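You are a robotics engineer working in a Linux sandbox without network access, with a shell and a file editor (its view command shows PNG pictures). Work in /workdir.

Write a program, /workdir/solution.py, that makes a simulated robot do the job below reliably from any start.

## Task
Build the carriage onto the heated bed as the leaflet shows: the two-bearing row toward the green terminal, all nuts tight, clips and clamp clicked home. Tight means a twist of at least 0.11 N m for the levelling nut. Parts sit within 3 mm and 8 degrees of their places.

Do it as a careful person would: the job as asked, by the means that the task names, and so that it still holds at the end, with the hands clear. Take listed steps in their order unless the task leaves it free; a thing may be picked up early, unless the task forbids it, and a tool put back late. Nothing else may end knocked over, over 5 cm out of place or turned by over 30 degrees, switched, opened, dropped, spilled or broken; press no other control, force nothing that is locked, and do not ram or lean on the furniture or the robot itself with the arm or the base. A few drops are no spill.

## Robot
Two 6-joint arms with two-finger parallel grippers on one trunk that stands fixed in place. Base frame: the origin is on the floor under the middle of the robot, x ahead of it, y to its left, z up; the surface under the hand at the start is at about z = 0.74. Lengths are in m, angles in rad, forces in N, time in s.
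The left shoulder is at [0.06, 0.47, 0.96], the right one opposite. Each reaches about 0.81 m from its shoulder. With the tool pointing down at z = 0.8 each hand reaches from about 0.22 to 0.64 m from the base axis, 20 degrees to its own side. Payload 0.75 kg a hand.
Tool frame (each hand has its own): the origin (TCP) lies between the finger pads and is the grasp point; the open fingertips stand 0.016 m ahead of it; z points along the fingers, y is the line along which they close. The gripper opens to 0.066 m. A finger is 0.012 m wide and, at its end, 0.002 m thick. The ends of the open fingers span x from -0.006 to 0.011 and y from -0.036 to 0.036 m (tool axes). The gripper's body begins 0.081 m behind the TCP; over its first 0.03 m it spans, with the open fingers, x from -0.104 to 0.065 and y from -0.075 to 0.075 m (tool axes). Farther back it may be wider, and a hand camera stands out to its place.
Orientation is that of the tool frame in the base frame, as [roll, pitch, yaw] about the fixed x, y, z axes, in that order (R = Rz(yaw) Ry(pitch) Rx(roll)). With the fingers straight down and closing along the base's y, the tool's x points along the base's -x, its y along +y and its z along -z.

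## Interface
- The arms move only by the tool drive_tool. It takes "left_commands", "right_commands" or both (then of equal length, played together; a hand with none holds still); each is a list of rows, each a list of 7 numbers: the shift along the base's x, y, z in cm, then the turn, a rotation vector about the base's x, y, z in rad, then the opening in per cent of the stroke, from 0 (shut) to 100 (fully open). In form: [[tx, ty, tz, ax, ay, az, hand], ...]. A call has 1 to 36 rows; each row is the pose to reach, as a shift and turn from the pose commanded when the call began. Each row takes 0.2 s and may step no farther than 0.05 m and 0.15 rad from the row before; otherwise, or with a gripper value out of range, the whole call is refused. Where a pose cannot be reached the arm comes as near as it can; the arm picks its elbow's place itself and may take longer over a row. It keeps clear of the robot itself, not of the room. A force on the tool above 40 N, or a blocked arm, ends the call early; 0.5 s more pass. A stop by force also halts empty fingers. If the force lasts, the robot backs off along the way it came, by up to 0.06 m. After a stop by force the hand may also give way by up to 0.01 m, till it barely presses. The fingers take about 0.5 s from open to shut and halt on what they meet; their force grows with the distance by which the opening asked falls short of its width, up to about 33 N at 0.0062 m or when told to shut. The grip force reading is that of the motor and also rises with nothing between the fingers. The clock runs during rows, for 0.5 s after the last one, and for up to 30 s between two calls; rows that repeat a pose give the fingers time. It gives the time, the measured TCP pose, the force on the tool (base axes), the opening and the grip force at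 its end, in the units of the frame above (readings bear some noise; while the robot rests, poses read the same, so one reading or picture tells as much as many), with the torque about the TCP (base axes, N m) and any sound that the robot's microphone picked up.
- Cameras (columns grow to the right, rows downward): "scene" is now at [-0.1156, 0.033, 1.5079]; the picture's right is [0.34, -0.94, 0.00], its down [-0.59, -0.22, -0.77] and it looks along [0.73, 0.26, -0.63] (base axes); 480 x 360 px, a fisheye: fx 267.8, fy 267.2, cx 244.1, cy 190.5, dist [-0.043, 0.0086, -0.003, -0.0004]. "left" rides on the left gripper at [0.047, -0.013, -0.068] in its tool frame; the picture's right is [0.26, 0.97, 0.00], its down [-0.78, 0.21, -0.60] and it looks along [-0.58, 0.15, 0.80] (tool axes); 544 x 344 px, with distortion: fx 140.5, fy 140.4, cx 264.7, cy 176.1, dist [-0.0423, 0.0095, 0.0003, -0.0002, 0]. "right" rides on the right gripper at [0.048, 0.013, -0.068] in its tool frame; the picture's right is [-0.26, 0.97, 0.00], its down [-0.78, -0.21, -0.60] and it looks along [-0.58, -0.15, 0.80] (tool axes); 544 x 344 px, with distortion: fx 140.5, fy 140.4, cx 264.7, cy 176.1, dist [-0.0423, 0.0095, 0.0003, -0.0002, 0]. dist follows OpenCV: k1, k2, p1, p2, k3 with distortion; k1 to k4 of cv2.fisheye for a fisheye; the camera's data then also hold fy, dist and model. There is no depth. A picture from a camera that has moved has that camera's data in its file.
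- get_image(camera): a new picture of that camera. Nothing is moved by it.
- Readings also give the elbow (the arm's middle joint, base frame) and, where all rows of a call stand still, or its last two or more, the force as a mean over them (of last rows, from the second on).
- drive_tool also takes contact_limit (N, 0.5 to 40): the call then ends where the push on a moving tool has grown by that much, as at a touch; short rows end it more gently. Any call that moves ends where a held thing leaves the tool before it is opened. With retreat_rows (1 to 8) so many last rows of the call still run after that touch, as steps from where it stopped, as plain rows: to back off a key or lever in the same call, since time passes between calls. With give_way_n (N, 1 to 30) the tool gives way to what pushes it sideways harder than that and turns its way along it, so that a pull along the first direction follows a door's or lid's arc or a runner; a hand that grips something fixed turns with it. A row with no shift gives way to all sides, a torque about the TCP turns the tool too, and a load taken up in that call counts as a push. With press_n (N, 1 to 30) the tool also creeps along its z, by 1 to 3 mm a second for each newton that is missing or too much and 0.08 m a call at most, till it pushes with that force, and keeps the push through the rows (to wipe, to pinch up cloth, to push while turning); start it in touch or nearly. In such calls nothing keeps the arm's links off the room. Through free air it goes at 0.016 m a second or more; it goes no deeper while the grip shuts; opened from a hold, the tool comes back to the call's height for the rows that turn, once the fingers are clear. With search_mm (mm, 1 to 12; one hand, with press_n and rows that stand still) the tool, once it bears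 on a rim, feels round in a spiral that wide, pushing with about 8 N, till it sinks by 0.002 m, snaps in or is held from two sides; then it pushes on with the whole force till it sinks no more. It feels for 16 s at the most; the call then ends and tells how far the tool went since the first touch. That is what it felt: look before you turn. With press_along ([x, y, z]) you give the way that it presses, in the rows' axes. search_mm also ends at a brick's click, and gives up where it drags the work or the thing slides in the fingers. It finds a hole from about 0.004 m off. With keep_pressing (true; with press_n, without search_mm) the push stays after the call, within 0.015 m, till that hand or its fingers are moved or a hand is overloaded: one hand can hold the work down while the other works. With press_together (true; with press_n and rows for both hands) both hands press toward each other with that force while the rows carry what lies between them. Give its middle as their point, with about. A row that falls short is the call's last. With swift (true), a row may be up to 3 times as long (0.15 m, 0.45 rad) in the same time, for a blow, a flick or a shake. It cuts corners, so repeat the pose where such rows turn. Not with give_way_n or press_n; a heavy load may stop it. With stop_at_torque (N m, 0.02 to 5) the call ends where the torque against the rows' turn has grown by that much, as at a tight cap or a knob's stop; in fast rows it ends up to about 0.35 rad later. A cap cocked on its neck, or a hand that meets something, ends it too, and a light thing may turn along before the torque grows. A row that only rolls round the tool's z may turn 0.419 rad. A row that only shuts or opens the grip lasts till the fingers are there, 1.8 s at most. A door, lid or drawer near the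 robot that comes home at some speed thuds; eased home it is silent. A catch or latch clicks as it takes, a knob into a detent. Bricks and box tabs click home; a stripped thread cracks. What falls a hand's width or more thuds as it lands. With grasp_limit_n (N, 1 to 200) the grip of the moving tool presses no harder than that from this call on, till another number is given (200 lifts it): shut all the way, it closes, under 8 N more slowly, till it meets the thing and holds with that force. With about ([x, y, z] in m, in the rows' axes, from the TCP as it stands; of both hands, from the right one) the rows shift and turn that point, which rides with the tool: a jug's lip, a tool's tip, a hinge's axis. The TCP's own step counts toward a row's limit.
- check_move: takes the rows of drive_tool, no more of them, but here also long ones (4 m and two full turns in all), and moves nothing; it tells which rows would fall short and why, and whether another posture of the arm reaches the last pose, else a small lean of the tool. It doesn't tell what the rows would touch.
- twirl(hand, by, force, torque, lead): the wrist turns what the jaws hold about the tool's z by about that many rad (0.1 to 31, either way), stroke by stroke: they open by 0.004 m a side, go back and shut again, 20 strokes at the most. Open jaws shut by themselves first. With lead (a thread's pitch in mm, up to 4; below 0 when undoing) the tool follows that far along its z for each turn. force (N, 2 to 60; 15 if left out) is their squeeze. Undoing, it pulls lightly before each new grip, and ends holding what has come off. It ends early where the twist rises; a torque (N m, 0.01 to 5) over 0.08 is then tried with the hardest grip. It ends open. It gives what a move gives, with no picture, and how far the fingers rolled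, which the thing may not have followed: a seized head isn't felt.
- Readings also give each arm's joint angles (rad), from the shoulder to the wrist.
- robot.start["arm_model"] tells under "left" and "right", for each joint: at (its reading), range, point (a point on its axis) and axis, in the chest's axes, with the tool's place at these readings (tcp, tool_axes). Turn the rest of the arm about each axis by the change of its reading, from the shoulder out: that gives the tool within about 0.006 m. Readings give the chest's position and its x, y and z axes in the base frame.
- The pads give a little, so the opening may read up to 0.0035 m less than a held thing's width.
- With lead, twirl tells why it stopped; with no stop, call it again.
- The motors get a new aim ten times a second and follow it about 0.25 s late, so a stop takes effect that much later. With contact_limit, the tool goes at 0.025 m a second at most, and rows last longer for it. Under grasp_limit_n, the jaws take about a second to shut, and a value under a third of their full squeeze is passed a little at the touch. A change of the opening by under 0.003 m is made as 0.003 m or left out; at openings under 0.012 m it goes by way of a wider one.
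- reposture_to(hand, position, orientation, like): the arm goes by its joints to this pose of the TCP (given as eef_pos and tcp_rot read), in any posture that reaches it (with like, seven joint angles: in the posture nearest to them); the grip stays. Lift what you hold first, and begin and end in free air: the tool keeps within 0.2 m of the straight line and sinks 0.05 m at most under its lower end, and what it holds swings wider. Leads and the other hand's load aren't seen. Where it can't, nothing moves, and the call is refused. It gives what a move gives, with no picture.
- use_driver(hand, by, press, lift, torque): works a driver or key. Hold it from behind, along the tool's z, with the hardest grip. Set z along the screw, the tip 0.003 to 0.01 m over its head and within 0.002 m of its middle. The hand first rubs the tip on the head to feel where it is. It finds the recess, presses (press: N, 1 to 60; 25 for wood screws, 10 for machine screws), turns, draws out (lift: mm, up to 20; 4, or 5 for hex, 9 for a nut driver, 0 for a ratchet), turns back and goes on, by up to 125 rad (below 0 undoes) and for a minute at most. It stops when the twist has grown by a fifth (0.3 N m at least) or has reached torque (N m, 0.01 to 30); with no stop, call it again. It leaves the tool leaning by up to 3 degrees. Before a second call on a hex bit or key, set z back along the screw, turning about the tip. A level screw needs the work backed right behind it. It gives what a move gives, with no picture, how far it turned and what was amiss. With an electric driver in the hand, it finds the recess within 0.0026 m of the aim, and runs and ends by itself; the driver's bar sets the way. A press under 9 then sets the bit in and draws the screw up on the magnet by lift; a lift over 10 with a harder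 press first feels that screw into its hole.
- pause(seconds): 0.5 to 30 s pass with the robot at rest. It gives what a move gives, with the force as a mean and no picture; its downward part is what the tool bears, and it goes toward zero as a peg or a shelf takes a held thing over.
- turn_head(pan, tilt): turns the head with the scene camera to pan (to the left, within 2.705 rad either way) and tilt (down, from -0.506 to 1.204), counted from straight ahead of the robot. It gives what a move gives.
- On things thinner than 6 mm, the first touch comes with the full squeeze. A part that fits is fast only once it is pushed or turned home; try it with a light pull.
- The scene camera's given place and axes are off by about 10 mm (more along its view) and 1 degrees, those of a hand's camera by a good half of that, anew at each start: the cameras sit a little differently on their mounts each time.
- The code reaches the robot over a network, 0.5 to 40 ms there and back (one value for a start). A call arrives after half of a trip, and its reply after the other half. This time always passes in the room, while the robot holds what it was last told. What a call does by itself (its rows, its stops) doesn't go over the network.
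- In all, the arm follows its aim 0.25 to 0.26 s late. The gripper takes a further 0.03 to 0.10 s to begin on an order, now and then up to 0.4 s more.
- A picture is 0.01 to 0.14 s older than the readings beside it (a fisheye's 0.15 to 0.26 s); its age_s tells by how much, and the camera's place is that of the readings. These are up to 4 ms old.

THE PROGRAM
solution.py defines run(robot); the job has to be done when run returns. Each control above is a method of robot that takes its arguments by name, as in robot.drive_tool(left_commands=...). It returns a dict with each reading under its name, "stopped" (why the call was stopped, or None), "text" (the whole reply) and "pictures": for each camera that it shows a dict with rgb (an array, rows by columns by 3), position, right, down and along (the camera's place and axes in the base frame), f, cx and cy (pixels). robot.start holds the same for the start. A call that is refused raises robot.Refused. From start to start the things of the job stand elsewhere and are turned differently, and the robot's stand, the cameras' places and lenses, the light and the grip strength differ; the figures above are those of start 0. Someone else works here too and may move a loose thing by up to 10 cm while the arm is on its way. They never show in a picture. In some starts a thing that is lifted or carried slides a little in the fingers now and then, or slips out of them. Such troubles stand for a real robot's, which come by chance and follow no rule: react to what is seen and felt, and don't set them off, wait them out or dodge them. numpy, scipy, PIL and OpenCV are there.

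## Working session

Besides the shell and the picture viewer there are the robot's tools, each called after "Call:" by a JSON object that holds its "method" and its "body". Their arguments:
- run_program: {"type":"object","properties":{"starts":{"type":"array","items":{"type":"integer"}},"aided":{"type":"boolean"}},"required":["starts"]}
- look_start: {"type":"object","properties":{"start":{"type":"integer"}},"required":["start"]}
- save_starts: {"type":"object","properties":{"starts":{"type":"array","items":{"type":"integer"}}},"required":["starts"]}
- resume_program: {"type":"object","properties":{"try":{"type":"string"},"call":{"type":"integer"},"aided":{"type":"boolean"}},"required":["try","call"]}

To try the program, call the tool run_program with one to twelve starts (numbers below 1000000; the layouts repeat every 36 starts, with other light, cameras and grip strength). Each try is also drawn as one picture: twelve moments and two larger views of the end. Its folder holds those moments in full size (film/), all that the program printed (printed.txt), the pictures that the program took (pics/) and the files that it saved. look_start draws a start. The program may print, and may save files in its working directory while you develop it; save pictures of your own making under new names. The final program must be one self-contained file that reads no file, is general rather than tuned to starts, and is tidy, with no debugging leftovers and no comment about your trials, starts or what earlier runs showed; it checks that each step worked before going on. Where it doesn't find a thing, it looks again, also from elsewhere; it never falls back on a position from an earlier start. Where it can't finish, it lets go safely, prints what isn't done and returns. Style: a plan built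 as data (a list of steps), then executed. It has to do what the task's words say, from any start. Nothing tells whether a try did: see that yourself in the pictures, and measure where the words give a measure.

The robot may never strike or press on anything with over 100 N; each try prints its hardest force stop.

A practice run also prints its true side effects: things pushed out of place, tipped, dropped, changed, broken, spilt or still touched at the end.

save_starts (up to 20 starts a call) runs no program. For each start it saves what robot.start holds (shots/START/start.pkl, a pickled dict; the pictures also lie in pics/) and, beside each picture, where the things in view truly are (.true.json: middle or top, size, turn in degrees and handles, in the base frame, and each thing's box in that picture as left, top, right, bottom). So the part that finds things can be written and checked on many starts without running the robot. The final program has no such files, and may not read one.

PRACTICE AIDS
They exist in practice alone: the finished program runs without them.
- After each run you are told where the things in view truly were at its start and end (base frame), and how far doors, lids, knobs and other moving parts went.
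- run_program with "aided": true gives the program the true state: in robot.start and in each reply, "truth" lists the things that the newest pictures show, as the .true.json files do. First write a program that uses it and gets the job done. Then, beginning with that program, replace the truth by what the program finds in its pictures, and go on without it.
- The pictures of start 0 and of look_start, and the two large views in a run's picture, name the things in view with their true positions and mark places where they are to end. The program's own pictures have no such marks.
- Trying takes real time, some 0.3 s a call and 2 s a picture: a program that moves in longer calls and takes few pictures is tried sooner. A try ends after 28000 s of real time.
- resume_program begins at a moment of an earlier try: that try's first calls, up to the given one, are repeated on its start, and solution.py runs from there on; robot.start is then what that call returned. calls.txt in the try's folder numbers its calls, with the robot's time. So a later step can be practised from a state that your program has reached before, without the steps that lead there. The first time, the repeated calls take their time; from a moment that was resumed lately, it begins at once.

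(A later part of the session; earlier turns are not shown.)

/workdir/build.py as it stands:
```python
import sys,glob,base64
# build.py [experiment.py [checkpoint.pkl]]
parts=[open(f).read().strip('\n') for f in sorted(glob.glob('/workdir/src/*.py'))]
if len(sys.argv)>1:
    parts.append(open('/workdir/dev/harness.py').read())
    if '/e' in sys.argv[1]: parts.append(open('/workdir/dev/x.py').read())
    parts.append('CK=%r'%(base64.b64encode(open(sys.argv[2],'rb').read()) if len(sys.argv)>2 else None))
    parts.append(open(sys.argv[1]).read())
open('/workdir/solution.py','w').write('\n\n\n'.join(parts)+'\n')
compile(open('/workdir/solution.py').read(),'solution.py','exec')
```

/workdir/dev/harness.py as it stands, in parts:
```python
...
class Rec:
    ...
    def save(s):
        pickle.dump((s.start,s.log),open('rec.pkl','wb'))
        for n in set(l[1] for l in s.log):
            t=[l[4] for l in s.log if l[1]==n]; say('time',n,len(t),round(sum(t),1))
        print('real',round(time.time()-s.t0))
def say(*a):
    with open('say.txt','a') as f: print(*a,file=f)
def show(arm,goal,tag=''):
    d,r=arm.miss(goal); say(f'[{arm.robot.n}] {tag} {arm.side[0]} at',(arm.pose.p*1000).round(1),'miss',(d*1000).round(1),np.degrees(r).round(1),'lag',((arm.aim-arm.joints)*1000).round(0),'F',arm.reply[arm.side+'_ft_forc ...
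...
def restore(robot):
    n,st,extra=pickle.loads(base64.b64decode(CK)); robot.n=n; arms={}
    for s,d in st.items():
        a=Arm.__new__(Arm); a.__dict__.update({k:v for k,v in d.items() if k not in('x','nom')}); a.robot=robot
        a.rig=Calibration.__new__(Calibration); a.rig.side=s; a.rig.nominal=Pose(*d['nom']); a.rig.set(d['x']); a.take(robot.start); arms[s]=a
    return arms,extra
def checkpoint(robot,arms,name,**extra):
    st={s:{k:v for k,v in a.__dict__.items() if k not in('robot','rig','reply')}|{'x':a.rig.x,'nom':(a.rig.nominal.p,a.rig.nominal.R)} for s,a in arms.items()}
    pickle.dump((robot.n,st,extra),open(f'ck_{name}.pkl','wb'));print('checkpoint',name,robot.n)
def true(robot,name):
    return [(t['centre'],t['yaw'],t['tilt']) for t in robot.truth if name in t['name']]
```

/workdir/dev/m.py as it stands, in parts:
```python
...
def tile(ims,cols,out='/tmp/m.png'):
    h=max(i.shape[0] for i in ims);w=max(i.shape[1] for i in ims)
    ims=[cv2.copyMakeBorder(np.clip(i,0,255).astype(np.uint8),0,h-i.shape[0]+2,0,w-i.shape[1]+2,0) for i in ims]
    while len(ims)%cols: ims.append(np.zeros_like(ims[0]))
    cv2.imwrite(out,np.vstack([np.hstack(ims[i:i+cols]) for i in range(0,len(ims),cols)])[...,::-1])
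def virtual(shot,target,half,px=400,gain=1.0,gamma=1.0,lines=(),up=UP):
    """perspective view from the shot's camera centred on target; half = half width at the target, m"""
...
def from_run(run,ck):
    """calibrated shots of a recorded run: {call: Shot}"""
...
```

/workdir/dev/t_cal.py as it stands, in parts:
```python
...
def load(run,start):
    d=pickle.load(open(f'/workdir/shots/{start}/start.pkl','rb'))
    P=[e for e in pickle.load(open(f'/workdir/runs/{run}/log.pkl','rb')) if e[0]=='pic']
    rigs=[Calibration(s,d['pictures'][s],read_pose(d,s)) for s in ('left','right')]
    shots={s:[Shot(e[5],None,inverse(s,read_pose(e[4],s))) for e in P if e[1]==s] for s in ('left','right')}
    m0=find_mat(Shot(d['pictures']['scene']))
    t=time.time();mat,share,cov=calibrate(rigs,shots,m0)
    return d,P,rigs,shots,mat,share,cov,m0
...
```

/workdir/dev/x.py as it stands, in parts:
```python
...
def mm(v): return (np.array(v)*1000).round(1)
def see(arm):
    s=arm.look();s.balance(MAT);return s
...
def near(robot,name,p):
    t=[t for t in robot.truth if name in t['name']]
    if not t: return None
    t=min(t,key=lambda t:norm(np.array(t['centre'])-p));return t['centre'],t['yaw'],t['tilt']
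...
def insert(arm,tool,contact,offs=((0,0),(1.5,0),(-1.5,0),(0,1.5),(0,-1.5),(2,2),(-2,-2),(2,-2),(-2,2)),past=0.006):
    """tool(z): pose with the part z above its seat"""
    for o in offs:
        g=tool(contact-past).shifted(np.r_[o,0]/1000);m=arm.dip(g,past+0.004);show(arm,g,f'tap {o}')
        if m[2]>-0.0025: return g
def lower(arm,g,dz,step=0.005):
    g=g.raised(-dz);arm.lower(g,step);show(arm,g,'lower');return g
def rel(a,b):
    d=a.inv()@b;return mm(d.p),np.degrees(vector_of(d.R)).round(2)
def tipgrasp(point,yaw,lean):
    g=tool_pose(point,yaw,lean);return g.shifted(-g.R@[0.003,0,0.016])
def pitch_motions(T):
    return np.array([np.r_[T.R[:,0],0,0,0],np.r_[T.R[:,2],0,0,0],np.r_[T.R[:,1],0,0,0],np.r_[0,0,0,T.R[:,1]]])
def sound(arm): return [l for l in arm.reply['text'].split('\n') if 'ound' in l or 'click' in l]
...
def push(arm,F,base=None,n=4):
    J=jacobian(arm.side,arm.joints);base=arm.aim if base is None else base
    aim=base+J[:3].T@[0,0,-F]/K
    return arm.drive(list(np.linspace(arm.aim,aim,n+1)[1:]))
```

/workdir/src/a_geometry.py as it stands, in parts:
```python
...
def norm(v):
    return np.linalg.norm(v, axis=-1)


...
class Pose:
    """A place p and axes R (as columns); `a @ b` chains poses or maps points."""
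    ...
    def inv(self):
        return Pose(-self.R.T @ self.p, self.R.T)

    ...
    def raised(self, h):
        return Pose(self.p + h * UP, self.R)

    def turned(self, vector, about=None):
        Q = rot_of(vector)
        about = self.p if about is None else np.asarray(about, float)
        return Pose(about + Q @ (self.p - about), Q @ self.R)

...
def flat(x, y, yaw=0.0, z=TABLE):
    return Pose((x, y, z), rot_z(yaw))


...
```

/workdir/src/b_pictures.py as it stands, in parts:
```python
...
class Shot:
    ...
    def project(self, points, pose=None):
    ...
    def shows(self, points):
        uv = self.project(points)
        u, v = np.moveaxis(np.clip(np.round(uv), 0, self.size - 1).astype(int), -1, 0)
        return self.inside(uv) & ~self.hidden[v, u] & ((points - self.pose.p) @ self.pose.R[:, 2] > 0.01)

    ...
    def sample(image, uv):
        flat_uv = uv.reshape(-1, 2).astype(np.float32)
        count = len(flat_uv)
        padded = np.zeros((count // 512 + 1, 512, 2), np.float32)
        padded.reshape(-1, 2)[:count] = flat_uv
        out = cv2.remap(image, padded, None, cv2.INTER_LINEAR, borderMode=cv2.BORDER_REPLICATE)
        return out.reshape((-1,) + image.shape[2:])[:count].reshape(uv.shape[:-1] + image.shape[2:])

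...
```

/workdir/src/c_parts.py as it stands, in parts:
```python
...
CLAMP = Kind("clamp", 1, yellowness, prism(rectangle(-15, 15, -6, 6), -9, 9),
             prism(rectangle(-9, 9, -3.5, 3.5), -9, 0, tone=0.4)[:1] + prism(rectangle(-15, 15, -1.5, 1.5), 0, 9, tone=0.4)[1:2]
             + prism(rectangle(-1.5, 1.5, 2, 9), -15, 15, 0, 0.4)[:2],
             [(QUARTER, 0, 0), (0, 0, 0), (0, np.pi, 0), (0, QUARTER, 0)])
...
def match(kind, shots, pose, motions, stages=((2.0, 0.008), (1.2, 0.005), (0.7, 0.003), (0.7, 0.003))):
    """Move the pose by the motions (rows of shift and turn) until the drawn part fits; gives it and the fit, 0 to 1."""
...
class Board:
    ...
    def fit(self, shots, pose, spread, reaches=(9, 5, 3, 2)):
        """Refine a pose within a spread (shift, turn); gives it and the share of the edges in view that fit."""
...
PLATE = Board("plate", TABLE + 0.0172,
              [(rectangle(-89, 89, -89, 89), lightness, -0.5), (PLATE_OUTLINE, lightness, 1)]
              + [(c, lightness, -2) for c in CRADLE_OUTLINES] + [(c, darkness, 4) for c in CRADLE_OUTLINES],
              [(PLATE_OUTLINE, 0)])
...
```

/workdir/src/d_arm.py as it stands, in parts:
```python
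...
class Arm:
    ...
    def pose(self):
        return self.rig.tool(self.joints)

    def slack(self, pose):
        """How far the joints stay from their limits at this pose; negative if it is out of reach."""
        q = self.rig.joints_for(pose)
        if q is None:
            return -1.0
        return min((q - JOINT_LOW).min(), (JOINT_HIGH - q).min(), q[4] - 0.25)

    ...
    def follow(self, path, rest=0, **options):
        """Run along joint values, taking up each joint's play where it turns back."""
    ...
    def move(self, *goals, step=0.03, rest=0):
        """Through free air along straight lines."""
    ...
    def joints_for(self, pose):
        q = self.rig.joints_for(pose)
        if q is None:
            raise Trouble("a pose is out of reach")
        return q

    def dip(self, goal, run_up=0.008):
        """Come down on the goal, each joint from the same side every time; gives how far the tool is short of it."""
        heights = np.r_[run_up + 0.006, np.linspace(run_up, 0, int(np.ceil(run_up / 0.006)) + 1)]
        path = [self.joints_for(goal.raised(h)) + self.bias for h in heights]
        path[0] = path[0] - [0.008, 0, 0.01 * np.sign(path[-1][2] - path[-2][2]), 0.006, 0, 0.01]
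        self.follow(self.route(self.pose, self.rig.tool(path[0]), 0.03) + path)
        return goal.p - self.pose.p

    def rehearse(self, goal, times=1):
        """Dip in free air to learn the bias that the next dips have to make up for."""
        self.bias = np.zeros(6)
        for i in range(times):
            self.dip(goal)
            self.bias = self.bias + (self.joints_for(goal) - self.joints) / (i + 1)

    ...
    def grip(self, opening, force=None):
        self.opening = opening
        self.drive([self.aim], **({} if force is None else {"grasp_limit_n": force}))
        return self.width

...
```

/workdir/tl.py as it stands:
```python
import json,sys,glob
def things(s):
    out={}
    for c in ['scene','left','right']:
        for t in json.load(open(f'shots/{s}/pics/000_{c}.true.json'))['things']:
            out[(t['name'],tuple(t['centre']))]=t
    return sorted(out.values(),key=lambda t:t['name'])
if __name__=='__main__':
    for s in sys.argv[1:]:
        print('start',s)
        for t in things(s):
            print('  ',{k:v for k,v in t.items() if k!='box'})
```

View /tmp/m.png

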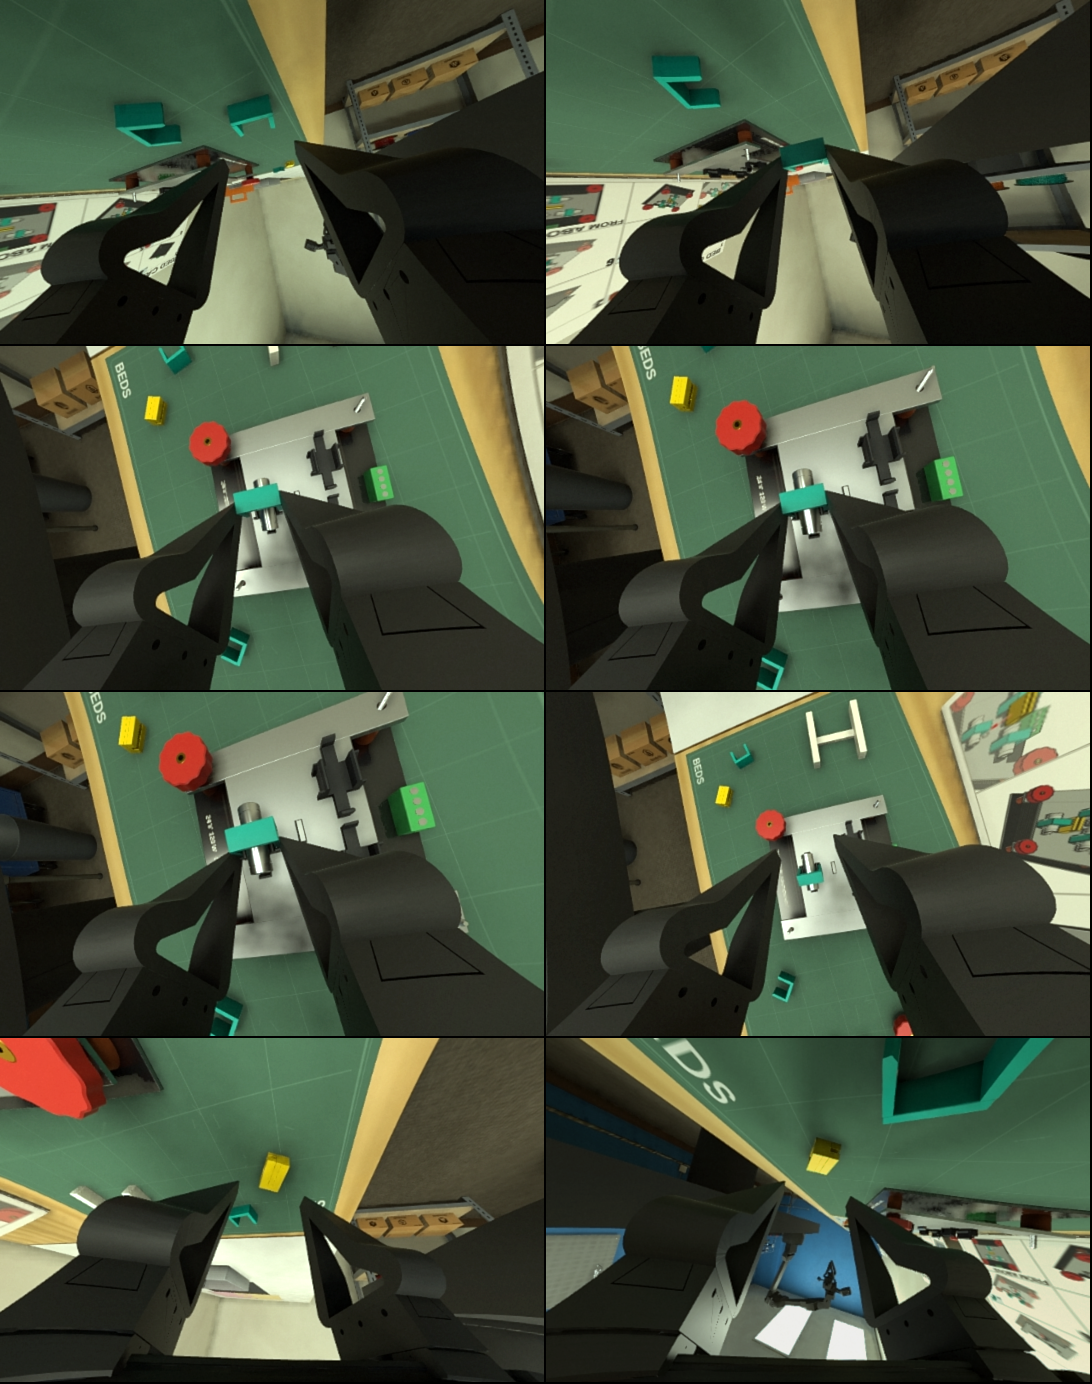

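```bash
cd /workdir && python3 - <<'E'
import pickle
st,log=pickle.load(open('runs/029_start7/rec.pkl','rb'))
for n,name,kw,r,t in log:
    if 261<=n<=275 and name=='drive_tool':
        print(n,r['clock'],r['right_eef_pos'],r['right_width'],r['right_ft_force'],[(t['centre'],t['yaw'],t['tilt']) for t in r['truth'] if 'clip' in t['name'] and t['centre'][2]>0.76],[l for l in r['text'].split('\n') if not l.startswith(('left_','right_','chest','head','clock','right joints'))])
E
```

```text
261 376.7 [0.4565, 0.0326, 0.7943] 0.0286 [-2.0, -2.9, 4.3] [([0.465, 0.038, 0.787], -95.0, 4)] []
262 377.4 [0.4568, 0.0331, 0.7941] 0.0286 [-5.3, -6.6, 7.1] [([0.465, 0.038, 0.787], -95.0, 4)] []
263 378.1 [0.4559, 0.035, 0.7878] 0.0286 [-5.3, -4.9, 3.3] [([0.464, 0.041, 0.781], -95.0, 4)] []
264 378.9 [0.4558, 0.0355, 0.7858] 0.0286 [-8.1, -7.6, 6.0] [([0.464, 0.041, 0.779], -95.0, 4)] []
266 380.2 [0.4565, 0.0356, 0.7853] 0.0286 [-6.0, -8.9, 16.8] [([0.465, 0.041, 0.779], -95.0, 3)] []
267 381.5 [0.4563, 0.0357, 0.7839] 0.0286 [2.3, 1.4, 23.5] [([0.464, 0.041, 0.777], -95.0, 3)] ['heard: snap']
268 382.8 [0.4563, 0.0357, 0.7837] 0.0286 [-0.9, -1.9, 32.0] [([0.464, 0.041, 0.777], -95.0, 3)] []
269 384.5 [0.4559, 0.0344, 0.7833] 0.0286 [-3.9, -3.7, 1.9] [([0.464, 0.04, 0.778], -95.0, 0)] ['stops so far: 1, the hardest at 40 N', 'stopped in row 4 (right hand): the force on the tool passed its limit at 40 N (the readings are from after the stop); the commanded pose is now the measured one']
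270 386.0 [0.4557, 0.0341, 0.7828] 0.0286 [-3.9, -3.1, 1.5] [([0.464, 0.04, 0.778], -95.0, 0)] ['stops so far: 2, the hardest at 40 N', 'stopped in row 4 (right hand): the force on the tool passed its limit at 40 N (the readings are from after the stop); the commanded pose is now the measured one']
271 387.5 [0.4545, 0.0293, 0.7757] 0.0283 [-6.4, -7.1, -0.6] [([0.463, 0.04, 0.78], -95.0, 1)] ['heard: pop', 'stops so far: 3, the hardest at 41 N', 'stopped in row 4 (right hand): the force on the tool passed its limit at 41 N (the readings are from after the stop); the commanded pose is now the measured one']
273 388.8 [0.4594, 0.039, 0.7874] 0.0283 [-1.1, -1.5, -2.0] [([0.468, 0.049, 0.791], -94.0, 2)] ['stops so far: 3, the hardest at 41 N']
274 389.7 [0.4599, 0.0402, 0.7888] 0.0403 [-0.3, 0.1, -3.5] [([0.466, 0.041, 0.781], -96.0, 28)] ['stops so far: 3, the hardest at 41 N']
275 390.9 [0.4681, 0.0513, 0.8619] 0.0403 [1.0, -0.6, -3.3] [([0.466, 0.041, 0.781], -96.0, 28)] ['stops so far: 3, the hardest at 41 N']
```

```bash
cd /workdir && sed -i "s/^def sound(arm):.*/def sound(arm): return [l for l in arm.reply['text'].split('\\\\n') if 'heard' in l]/" dev/x.py && grep -n "def sound" dev/x.py && cat > dev/e17.py <<'E'
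def run(robot):
    global MAT
    robot=Rec(robot)
    try:
        arms,extra=restore(robot);MAT=flat(*extra['mat']);L,R=arms['left'],arms['right'];P=flat(0.4915,0.0415,np.radians(-96.2),0.7652)
        C=flat(0.3537,0.2118,np.radians(63),0)@CLAMP.rests[0]
        for hd,lean in ((-27,0.5),(153,0.5)):
            g=tipgrasp(C.p+[0,0,0.035],np.radians(hd),lean);say(L.slack(g));L.move(L.pose.raised(0.03),g.raised(0.04),g,rest=1);s=see(L)
            for y in (0,180):
                C2,f=match(CLAMP,[s],C.turned([0,0,np.radians(y)]),np.eye(6)[[0,1,5]]);say('clamp',mm(C2.p),C2.R[:,2],f)
        L.opening=0.05;g=tipgrasp(C.p+[0,0,-0.003],np.radians(153),0);L.move(g.raised(0.05));L.rehearse(g.raised(0.025));L.dip(g,0.018);L.grip(0,20);show(L,g,'grip');h=L.pose.inv()@C
        C=flat(0.40,0.21,np.radians(63+150),0)@CLAMP.rests[0];g=C@h.inv();L.move(L.pose.raised(0.04),g.raised(0.04));L.rehearse(g.raised(0.02));L.dip(g,0.012);L.grip(0.05);L.move(g.raised(0.05));say(near(robot,'clamp',C.p))
        def gof(C): 
            hd=np.arctan2(-C.R[1,2],-C.R[0,2]);return tipgrasp(C.p+0.0005*C.R[:,2]+[0,0,0.001],hd,0.85)
        g=gof(C);say(L.slack(g));L.move(g.raised(0.06));L.rehearse(g.raised(0.03));s=see(L)
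        for y in (180,0):
            C2,f=match(CLAMP,[s],C.turned([0,0,np.radians(y)]),np.eye(6)[[0,1,5]]);say('clamp',mm(C2.p),C2.R[:,2],f)
        C=C2;g=gof(C);L.dip(g,0.02);show(L,g,'down');L.grip(0,200);show(L,g,'grip');h=L.pose.inv()@C;h.p[1]=0
        L.move(L.pose.raised(0.06),rest=1);T=L.pose;C2,f=match(CLAMP,[see(L)],T@h,pitch_motions(T)[:3]);say('inhand',rel(T@h,C2),f,near(robot,'clamp',T.p),mm(C2.p));h=T.inv()@C2
        def tool(z):
            o=[P@flat(0,0,a,0.009+z)@h.inv() for a in(0,np.pi)];return max(o,key=lambda g:g.R[0,2])
        say('slack',L.slack(tool(0)),L.slack(tool(0.04)),L.rig.joints_for(tool(0)))
        L.move(Pose((0.38,0.18,0.87),tool(0).R),tool(0.05));L.rehearse(tool(0.02),2);s=see(L);P2,f=PLATE.fit([s],P,[0.003,0.003,0.0001,1e-4,1e-4,0.01],(4,3,2));say('plate',rel(P,P2),f,mm(np.sqrt(np.diag(PLATE.cov))))
        if f>0.5:P=P2
        checkpoint(robot,arms,'clamp',mat=extra['mat'],P=(P.p,P.R),h=(h.p,h.R))
        g=tool(0.002);L.dip(g,0.012);show(L,g,'in');say(rel(P,L.pose@h),near(robot,'clamp',P.p),sound(L))
        g=lower(L,g,0.004);say(rel(P,L.pose@h),near(robot,'clamp',P.p),sound(L))
        see(L);base=L.aim.copy()
        for F in (3,6,9,12,15):
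            st=push(L,F,base);show(L,g,f'push {F}');say(rel(P,L.pose@h),near(robot,'clamp',P.p),true(robot,'bed'),sound(L))
            if sound(L) or st: say(L.reply.keys());break
        see(L);L.play=np.zeros(6);L.follow([L.joints]);L.grip(0.04);say(sound(L));L.move(L.pose.raised(0.05));see(L);say(near(robot,'clamp',P.p),sound(L))
    finally: robot.save()
E
python3 build.py dev/e17.py runs/029_start7/ck_c.pkl
```

```text
41:def sound(arm): return [l for l in arm.reply['text'].split('\n') if 'heard' in l]
```

Call:
{"method": "resume_program", "body": {"try": "029_start7", "call": 283, "aided": true}}

```text
start 7: the program ran to its end; ended at 470 s after 35 calls; force stops 3, the hardest at 41 N; side effects: none; picture: runs/030_start7/film.png
truly, at the start (base frame, m): heated bed middle [0.495, 0.035, 0.76], turned -94.0 degrees; carriage plate middle [0.561, 0.244, 0.762], turned -98.0 degrees; silicone spacer middle [0.388, 0.313, 0.749], turned -128.0 degrees; silicone spacer middle [0.318, 0.138, 0.749], turned 21.0 degrees; silicone spacer middle [0.301, 0.31, 0.749], turned 38.0 degrees; silicone spacer middle [0.341, 0.082, 0.749], turned -81.0 degrees; linear bearing middle [0.386, -0.221, 0.752], turned 174.0 degrees; linear bearing middle [0.426, -0.225, 0.752], turned 174.0 degrees; linear bearing middle [0.466, -0.229, 0.752], turned 174.0 degrees; levelling nut middle [0.34, 0.013, 0.748], turned -51.0 degrees; levelling nut middle [0.725, -0.262, 0.748], turned -75.0 degrees; levelling nut middle [0.624, -0.155, 0.748], turned -1.0 degrees; levelling nut middle [0.53, -0.191, 0.748], turned -147.0 degrees; bearing clip middle [0.406, 0.269, 0.747], turned -79.0 degrees; bearing clip middle [0.378, -0.103, 0.747], turned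 -34.0 degrees; bearing clip middle [0.323, -0.066, 0.747], turned -104.0 degrees
truly, at the end (base frame, m): heated bed middle [0.496, 0.042, 0.76], turned -96.0 degrees; carriage plate middle [0.496, 0.041, 0.77], turned -96.0 degrees; silicone spacer middle [0.573, 0.105, 0.753], turned 43.0 degrees; silicone spacer middle [0.419, -0.021, 0.753], turned 84.0 degrees; silicone spacer middle [0.433, 0.119, 0.753], turned -75.0 degrees; linear bearing middle [0.466, 0.044, 0.777], turned -6.0 degrees; linear bearing middle [0.426, -0.225, 0.752], turned 174.0 degrees; linear bearing middle [0.465, -0.229, 0.752], turned 174.0 degrees; levelling nut middle [0.433, 0.119, 0.774], turned -80.0 degrees; levelling nut middle [0.725, -0.262, 0.748], turned -75.0 degrees; levelling nut middle [0.624, -0.155, 0.748], turned -1.0 degrees; levelling nut middle [0.53, -0.191, 0.748], turned -147.0 degrees; bearing clip middle [0.406, 0.269, 0.747], turned -79.0 degrees; bearing clip middle [0.378, -0.103, 0.747], turned -34.0 degrees; bearing clip middle [0.466, 0.041, 0.781], turned -96.0 degrees; belt clamp middle [0.496, 0.041, 0.775], turned 84.0 degrees
checkpoint clamp 308
real 96
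```

```bash
cd /workdir && cut -c1-260 runs/030_start7/say.txt; python3 - <<'E'
import sys;sys.path.insert(0,'/workdir/dev')
from m import *
S,rigs,mat,log=from_run('030_start7','ck_clamp.pkl');S=list(S.values())
c=[(0.3537,0.2118,0.746)]*2+[(0.40,0.21,0.746)]
tile([virtual(s,p,0.025,272) for s,p in zip(S,c)]+[virtual(S[3],S[3].tool@[0,0,0.016],0.025,272)],4,'/tmp/a.png')
tile([s.rgb for s in S[-2:]],2,'/tmp/b.png')
tile([cv2.imread('/tmp/a.png')[...,::-1],cv2.imread('/tmp/b.png')[...,::-1]],1)
E
```

```text
-0.07834952260607508
clamp [353.4 212.4 746. ] [ 0.8803 -0.4744  0.    ] 0.9957035802510031
clamp [353.3 212.5 746. ] [-0.8821  0.4711  0.    ] 0.9909163875216582
0.10371593340703011
clamp [353.5 212.4 746. ] [ 0.8854 -0.4649  0.    ] 0.9928243440634573
clamp [353.6 212.4 746. ] [-0.8837  0.4681  0.    ] 0.9846725420696599
[291] grip l at [351.3 212.5 759.3] miss [-0.3  0.6 -0.3] [ 0.1  0.2 -0.1] lag [  2. -15.  -9.  -2.  11.  -4.] F [-1.6, 2.7, 1.9] w 0.0296  
([0.403, 0.211, 0.746], -147.0, 90)
0.13587062492691215
clamp [397.9 212.6 746. ] [ 0.5676 -0.8233  0.    ] 0.96868459306942
clamp [398.  212.5 746. ] [-0.5634  0.8262  0.    ] 0.9811696317648589
[300] down l at [391.8 221.7 760.9] miss [ 0.3 -0.5 -1.1] [-0.1 -0.   0.1] lag [  6. -14.  -9.   3.   6.  -6.] F [-4.1, 1.2, 4.4] w 0.0497  
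[301] grip l at [393.8 221.5 760.9] miss [-1.7 -0.3 -1.1] [0.2 0.1 0.1] lag [  2. -18.  -4.  -1.   1.  -5.] F [-3.4, 1.7, 3.5] w 0.0291  
inhand (array([-0.7, -0.5, -2.8]), array([0., 0., 0.])) 0.9785802597168667 ([0.405, 0.211, 0.803], -146.0, 90) [401.6 211.6 802.6]
slack 0.37364298050746403 0.4528876340710093 [-0.9648  0.8464  1.3608  0.973   0.6556  1.5459]
plate (array([-0.2, -0.6,  0.1]), array([ 0.  , -0.  ,  0.08])) 0.9142857142857143 [0.1 0.1 0.1 0.1 0.1 1.8]
[309] in l at [475.9  43.  790.4] miss [-0.2  1.1 -1.5] [ 0.2  0.1 -0. ] lag [  5. -15. -12.  -4.   3.   2.] F [-3.5, 3.9, 2.7] w 0.0291  
(array([ 1.1,  0.4, 12.5]), array([   0.33,    0.27, -179.97])) ([0.496, 0.041, 0.779], 85.0, 1) []
[310] lower l at [476.2  43.2 787.1] miss [-0.5  0.9 -2.2] [ 0.1  0.2 -0.1] lag [  5. -15. -11.  -4.   0.   1.] F [-5.7, 6.4, 5.3] w 0.0291  
(array([0.8, 0.7, 9.3]), array([   0.19,    0.36, -179.89])) ([0.496, 0.042, 0.776], 85.0, 1) []
[312] push 3 l at [476.4  42.9 786.6] miss [-0.7  1.3 -1.7] [0.1 0.6 0. ] lag [  7.  -3.  -3. -20.   1.  11.] F [-5.3, 3.7, 11.5] w 0.0291  
(array([1.2, 1. , 8.8]), array([ -0.04,  -0.89, 179.95])) ([0.496, 0.041, 0.776], 84.0, 1) [([0.496, 0.042, 0.76], -96.0, 0)] []
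[313] push 6 l at [476.3  42.9 785.7] miss [-0.6  1.3 -0.8] [-0.1  0.6  0. ] lag [  7.   9.   9. -23.  -3.  10.] F [-5.9, 4.8, 16.1] w 0.0291  
(array([1.2, 0.9, 7.9]), array([  0.29,  -0.88, 179.97])) ([0.496, 0.041, 0.775], 84.0, 1) [([0.496, 0.042, 0.76], -96.0, 0)] ['heard: snap']
dict_keys(['stopped', 'text', 'clock', 'left_eef_pos', 'left_tcp_rot', 'left_ft_force', 'left_ft_torque', 'left_width', 'left_grasp_force', 'left_joint angles', 'left_elbow', 'right_eef_pos', 'right_tcp_rot', 'right_ft_force', 'right_ft_torque', 'right_width',
[]
([0.496, 0.041, 0.775], 84.0, 0) []
time drive_tool 27 86.6
time get_image 8 9.0
```

View /tmp/m.png

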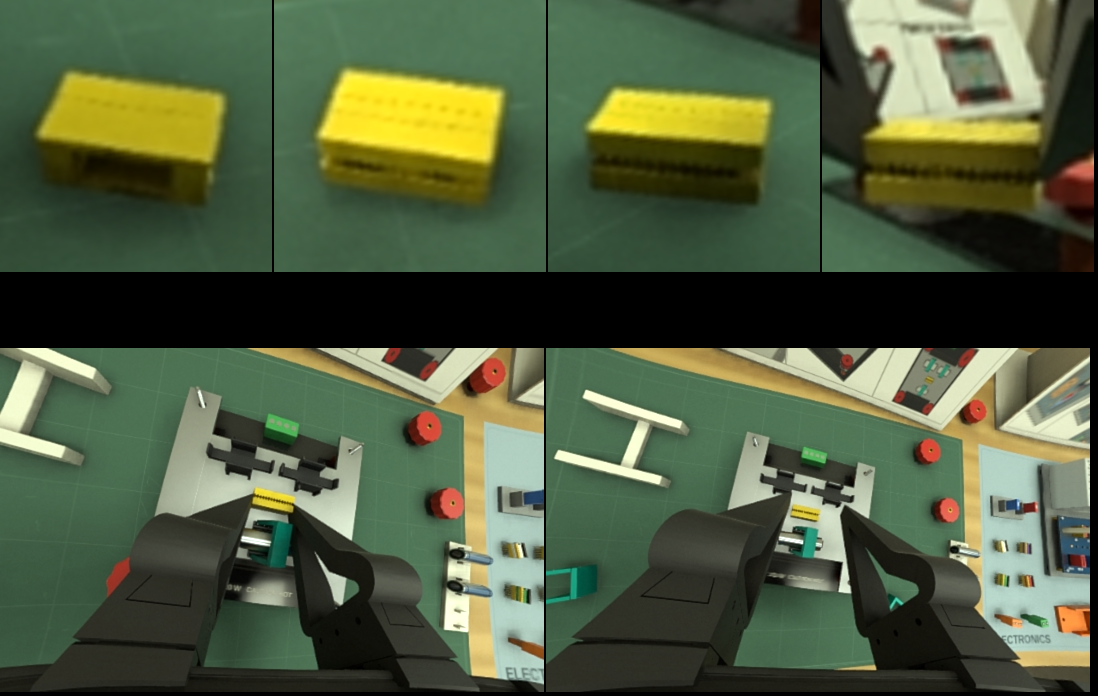

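```bash
cd /workdir && cat dev/lay2.py; python3 dev/lay2.py; ls -t /tmp/*.png | head -3
```

```text
import sys;sys.path.insert(0,'/workdir')
import os;os.chdir('/workdir')
from tl import things
import numpy as np,cv2
col={'heated bed':(60,60,60),'carriage plate':(190,190,190),'silicone spacer':(0,120,255),'levelling nut':(0,0,220),'linear bearing':(255,255,255),'bearing clip':(180,180,0),'belt clamp':(0,230,230)}
K=330
def px(x,y): return (int((0.43-y)*K),int((0.78-x)*K))
ims=[];cnt=[]
for s in range(36):
    im=np.full((int(0.56*K),int(0.86*K),3),(70,110,70),np.uint8);n=0
    T=things(s)
    for t in T:
        if t['name'] not in col: continue
        x,y,_=t['centre'];a=np.radians(t['yaw']);sx,sy=t['size'][:2]
        if t['name']=='linear bearing': sx,sy=0.015,0.045
        if t['name']=='bearing clip': sx,sy=0.027,0.027
        if t['name']=='belt clamp': sx,sy=0.025,0.025
        R=np.array([[np.cos(a),-np.sin(a)],[np.sin(a),np.cos(a)]])
        c=np.array([[1,1],[1,-1],[-1,-1],[-1,1]])*[sx/2,sy/2]@R.T+[x,y]
        if t['name'] in('levelling nut','silicone spacer'): cv2.circle(im,px(x,y),int(sx/2*K+.5),col[t['name']],-1)
        else: cv2.fillPoly(im,[np.array([px(*p) for p in c])],col[t['name']])
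        if t['name']=='heated bed': cv2.circle(im,px(*(R@[0,0.075]+[x,y])),4,(0,255,0),-1)
    cv2.rectangle(im,px(0.49,0.09),px(0.31,-0.09),(255,0,255),1)
    for sg in(1,-1): cv2.circle(im,px(0.06,sg*0.47),int(0.58*K),(0,0,0),1)
    cv2.putText(im,'%d (%d)'%(s,sum(t['name'] in col for t in T)),(3,13),0,0.45,(255,255,255));ims.append(cv2.copyMakeBorder(im,1,1,1,1,0))
cv2.imwrite('/tmp/m.png',np.vstack([np.hstack(ims[i:i+6]) for i in range(0,36,6)]))
/tmp/m.png
/tmp/b.png
/tmp/a.png
```

View /tmp/m.png

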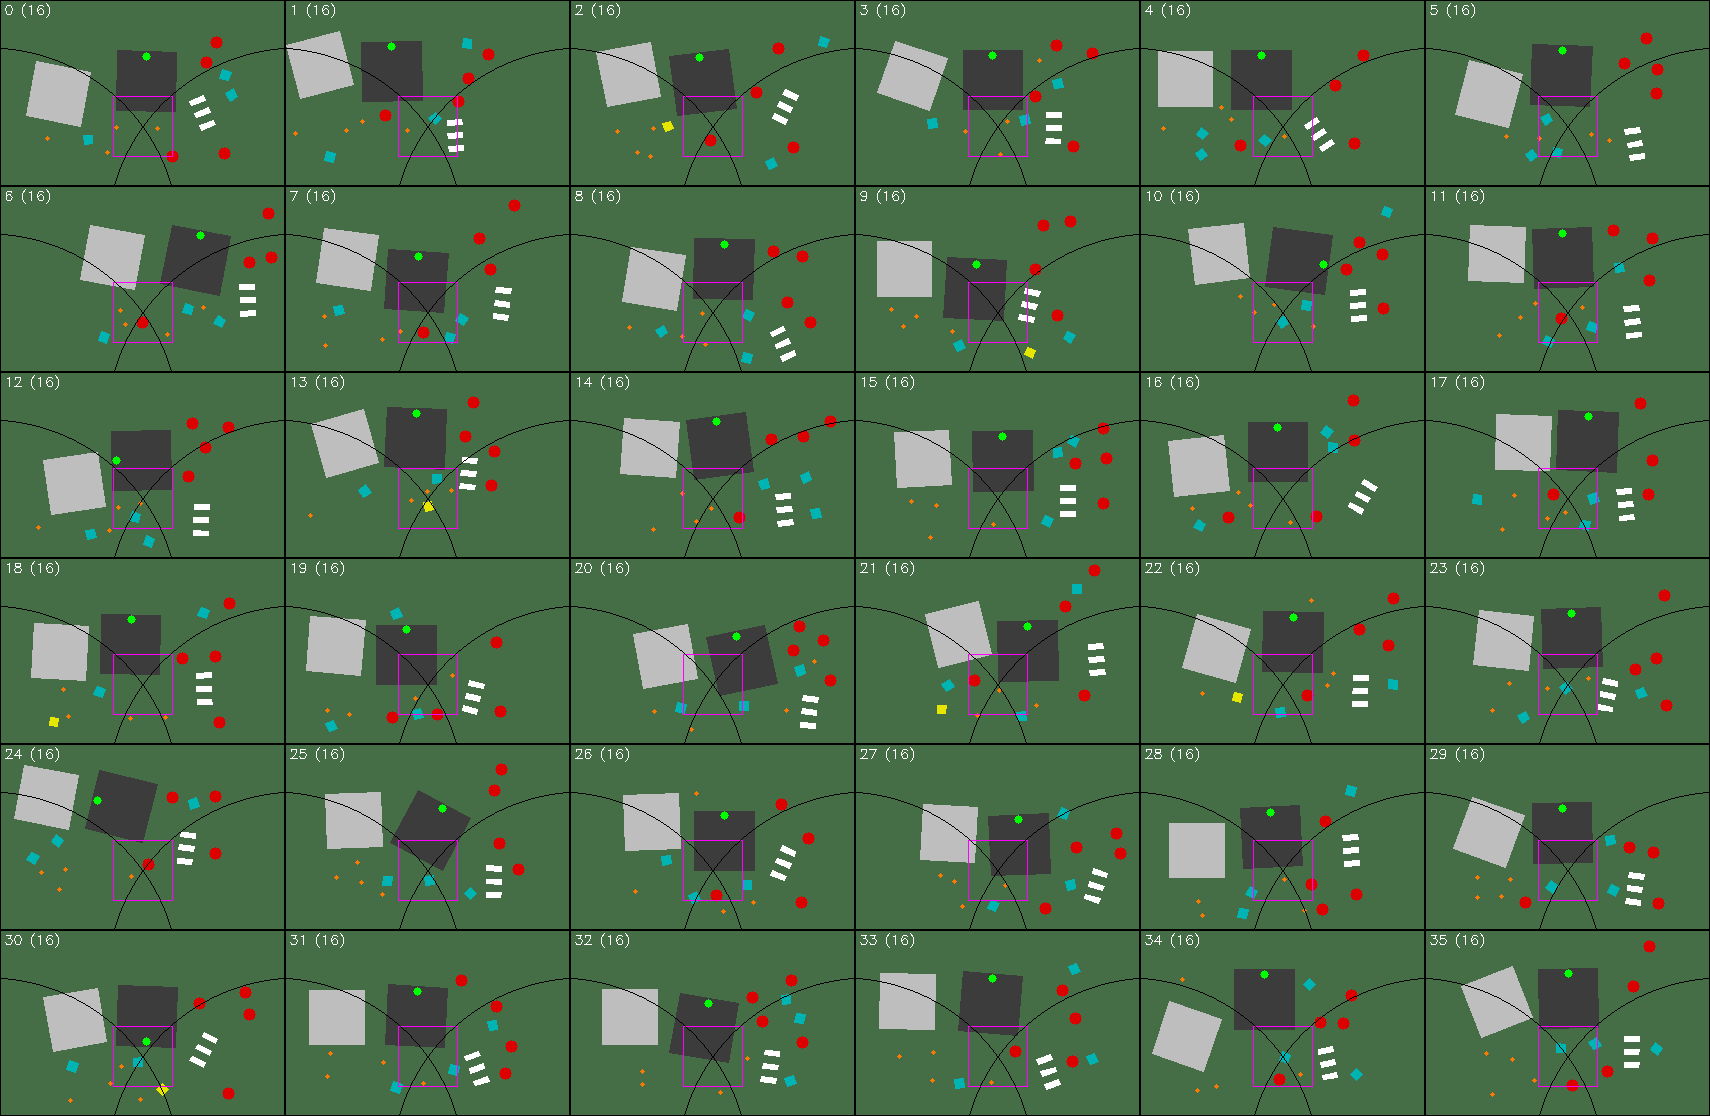

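```bash
cd /workdir && cat > /tmp/t.py <<'E'
import sys;sys.path.insert(0,'/workdir/dev')
from m import *
ims=[]
for st in (0,1,7,10,13,20):
    S,rigs,mat,log=from_run(f'014_start{st}','ck_cal.pkl');S=[s for n,s in S.items() if n<=58]
    print(st,mat.p,np.degrees(mat.yaw))
    xs=np.arange(0.56,-0.08,-0.0016);ys=np.arange(0.80,-0.2,-0.0016);X,Y=np.meshgrid(xs,ys,indexing='ij');P=mat@np.dstack([X,Y,0*X])
    best=np.full(X.shape,9.0);im=np.zeros(X.shape+(3,),np.float32)
    for s in S:
        d=norm(P-s.pose.p);d=np.where(s.shows(P),d/(s.pose.p[2]-0.74),9);k=d<best;best[k]=d[k];im[k]=s.sample(s.rgb,s.project(P[k]))
    im=np.clip(im,0,255).astype(np.uint8)
    for x in np.arange(0,0.56,0.1):
        for y in np.arange(-0.1,0.8,0.1): cv2.circle(im,(int((0.8-y)/0.0016),int((0.56-x)/0.0016)),1,(255,0,255),-1)
    ims.append(im)
tile(ims,2)
E
python3 /tmp/t.py
```

```text
0 [ 0.302  -0.2475  0.74  ] 0.3798631749808258
1 [ 0.2942 -0.1537  0.74  ] -0.24315917275344373
7 [ 0.2888 -0.2484  0.74  ] -0.30099038300359604
10 [ 0.2916 -0.3014  0.74  ] 0.2255505347079621
13 [ 0.3404 -0.203   0.74  ] -0.28962556950482043
20 [ 0.2462 -0.3501  0.74  ] 0.20489260856799787
```

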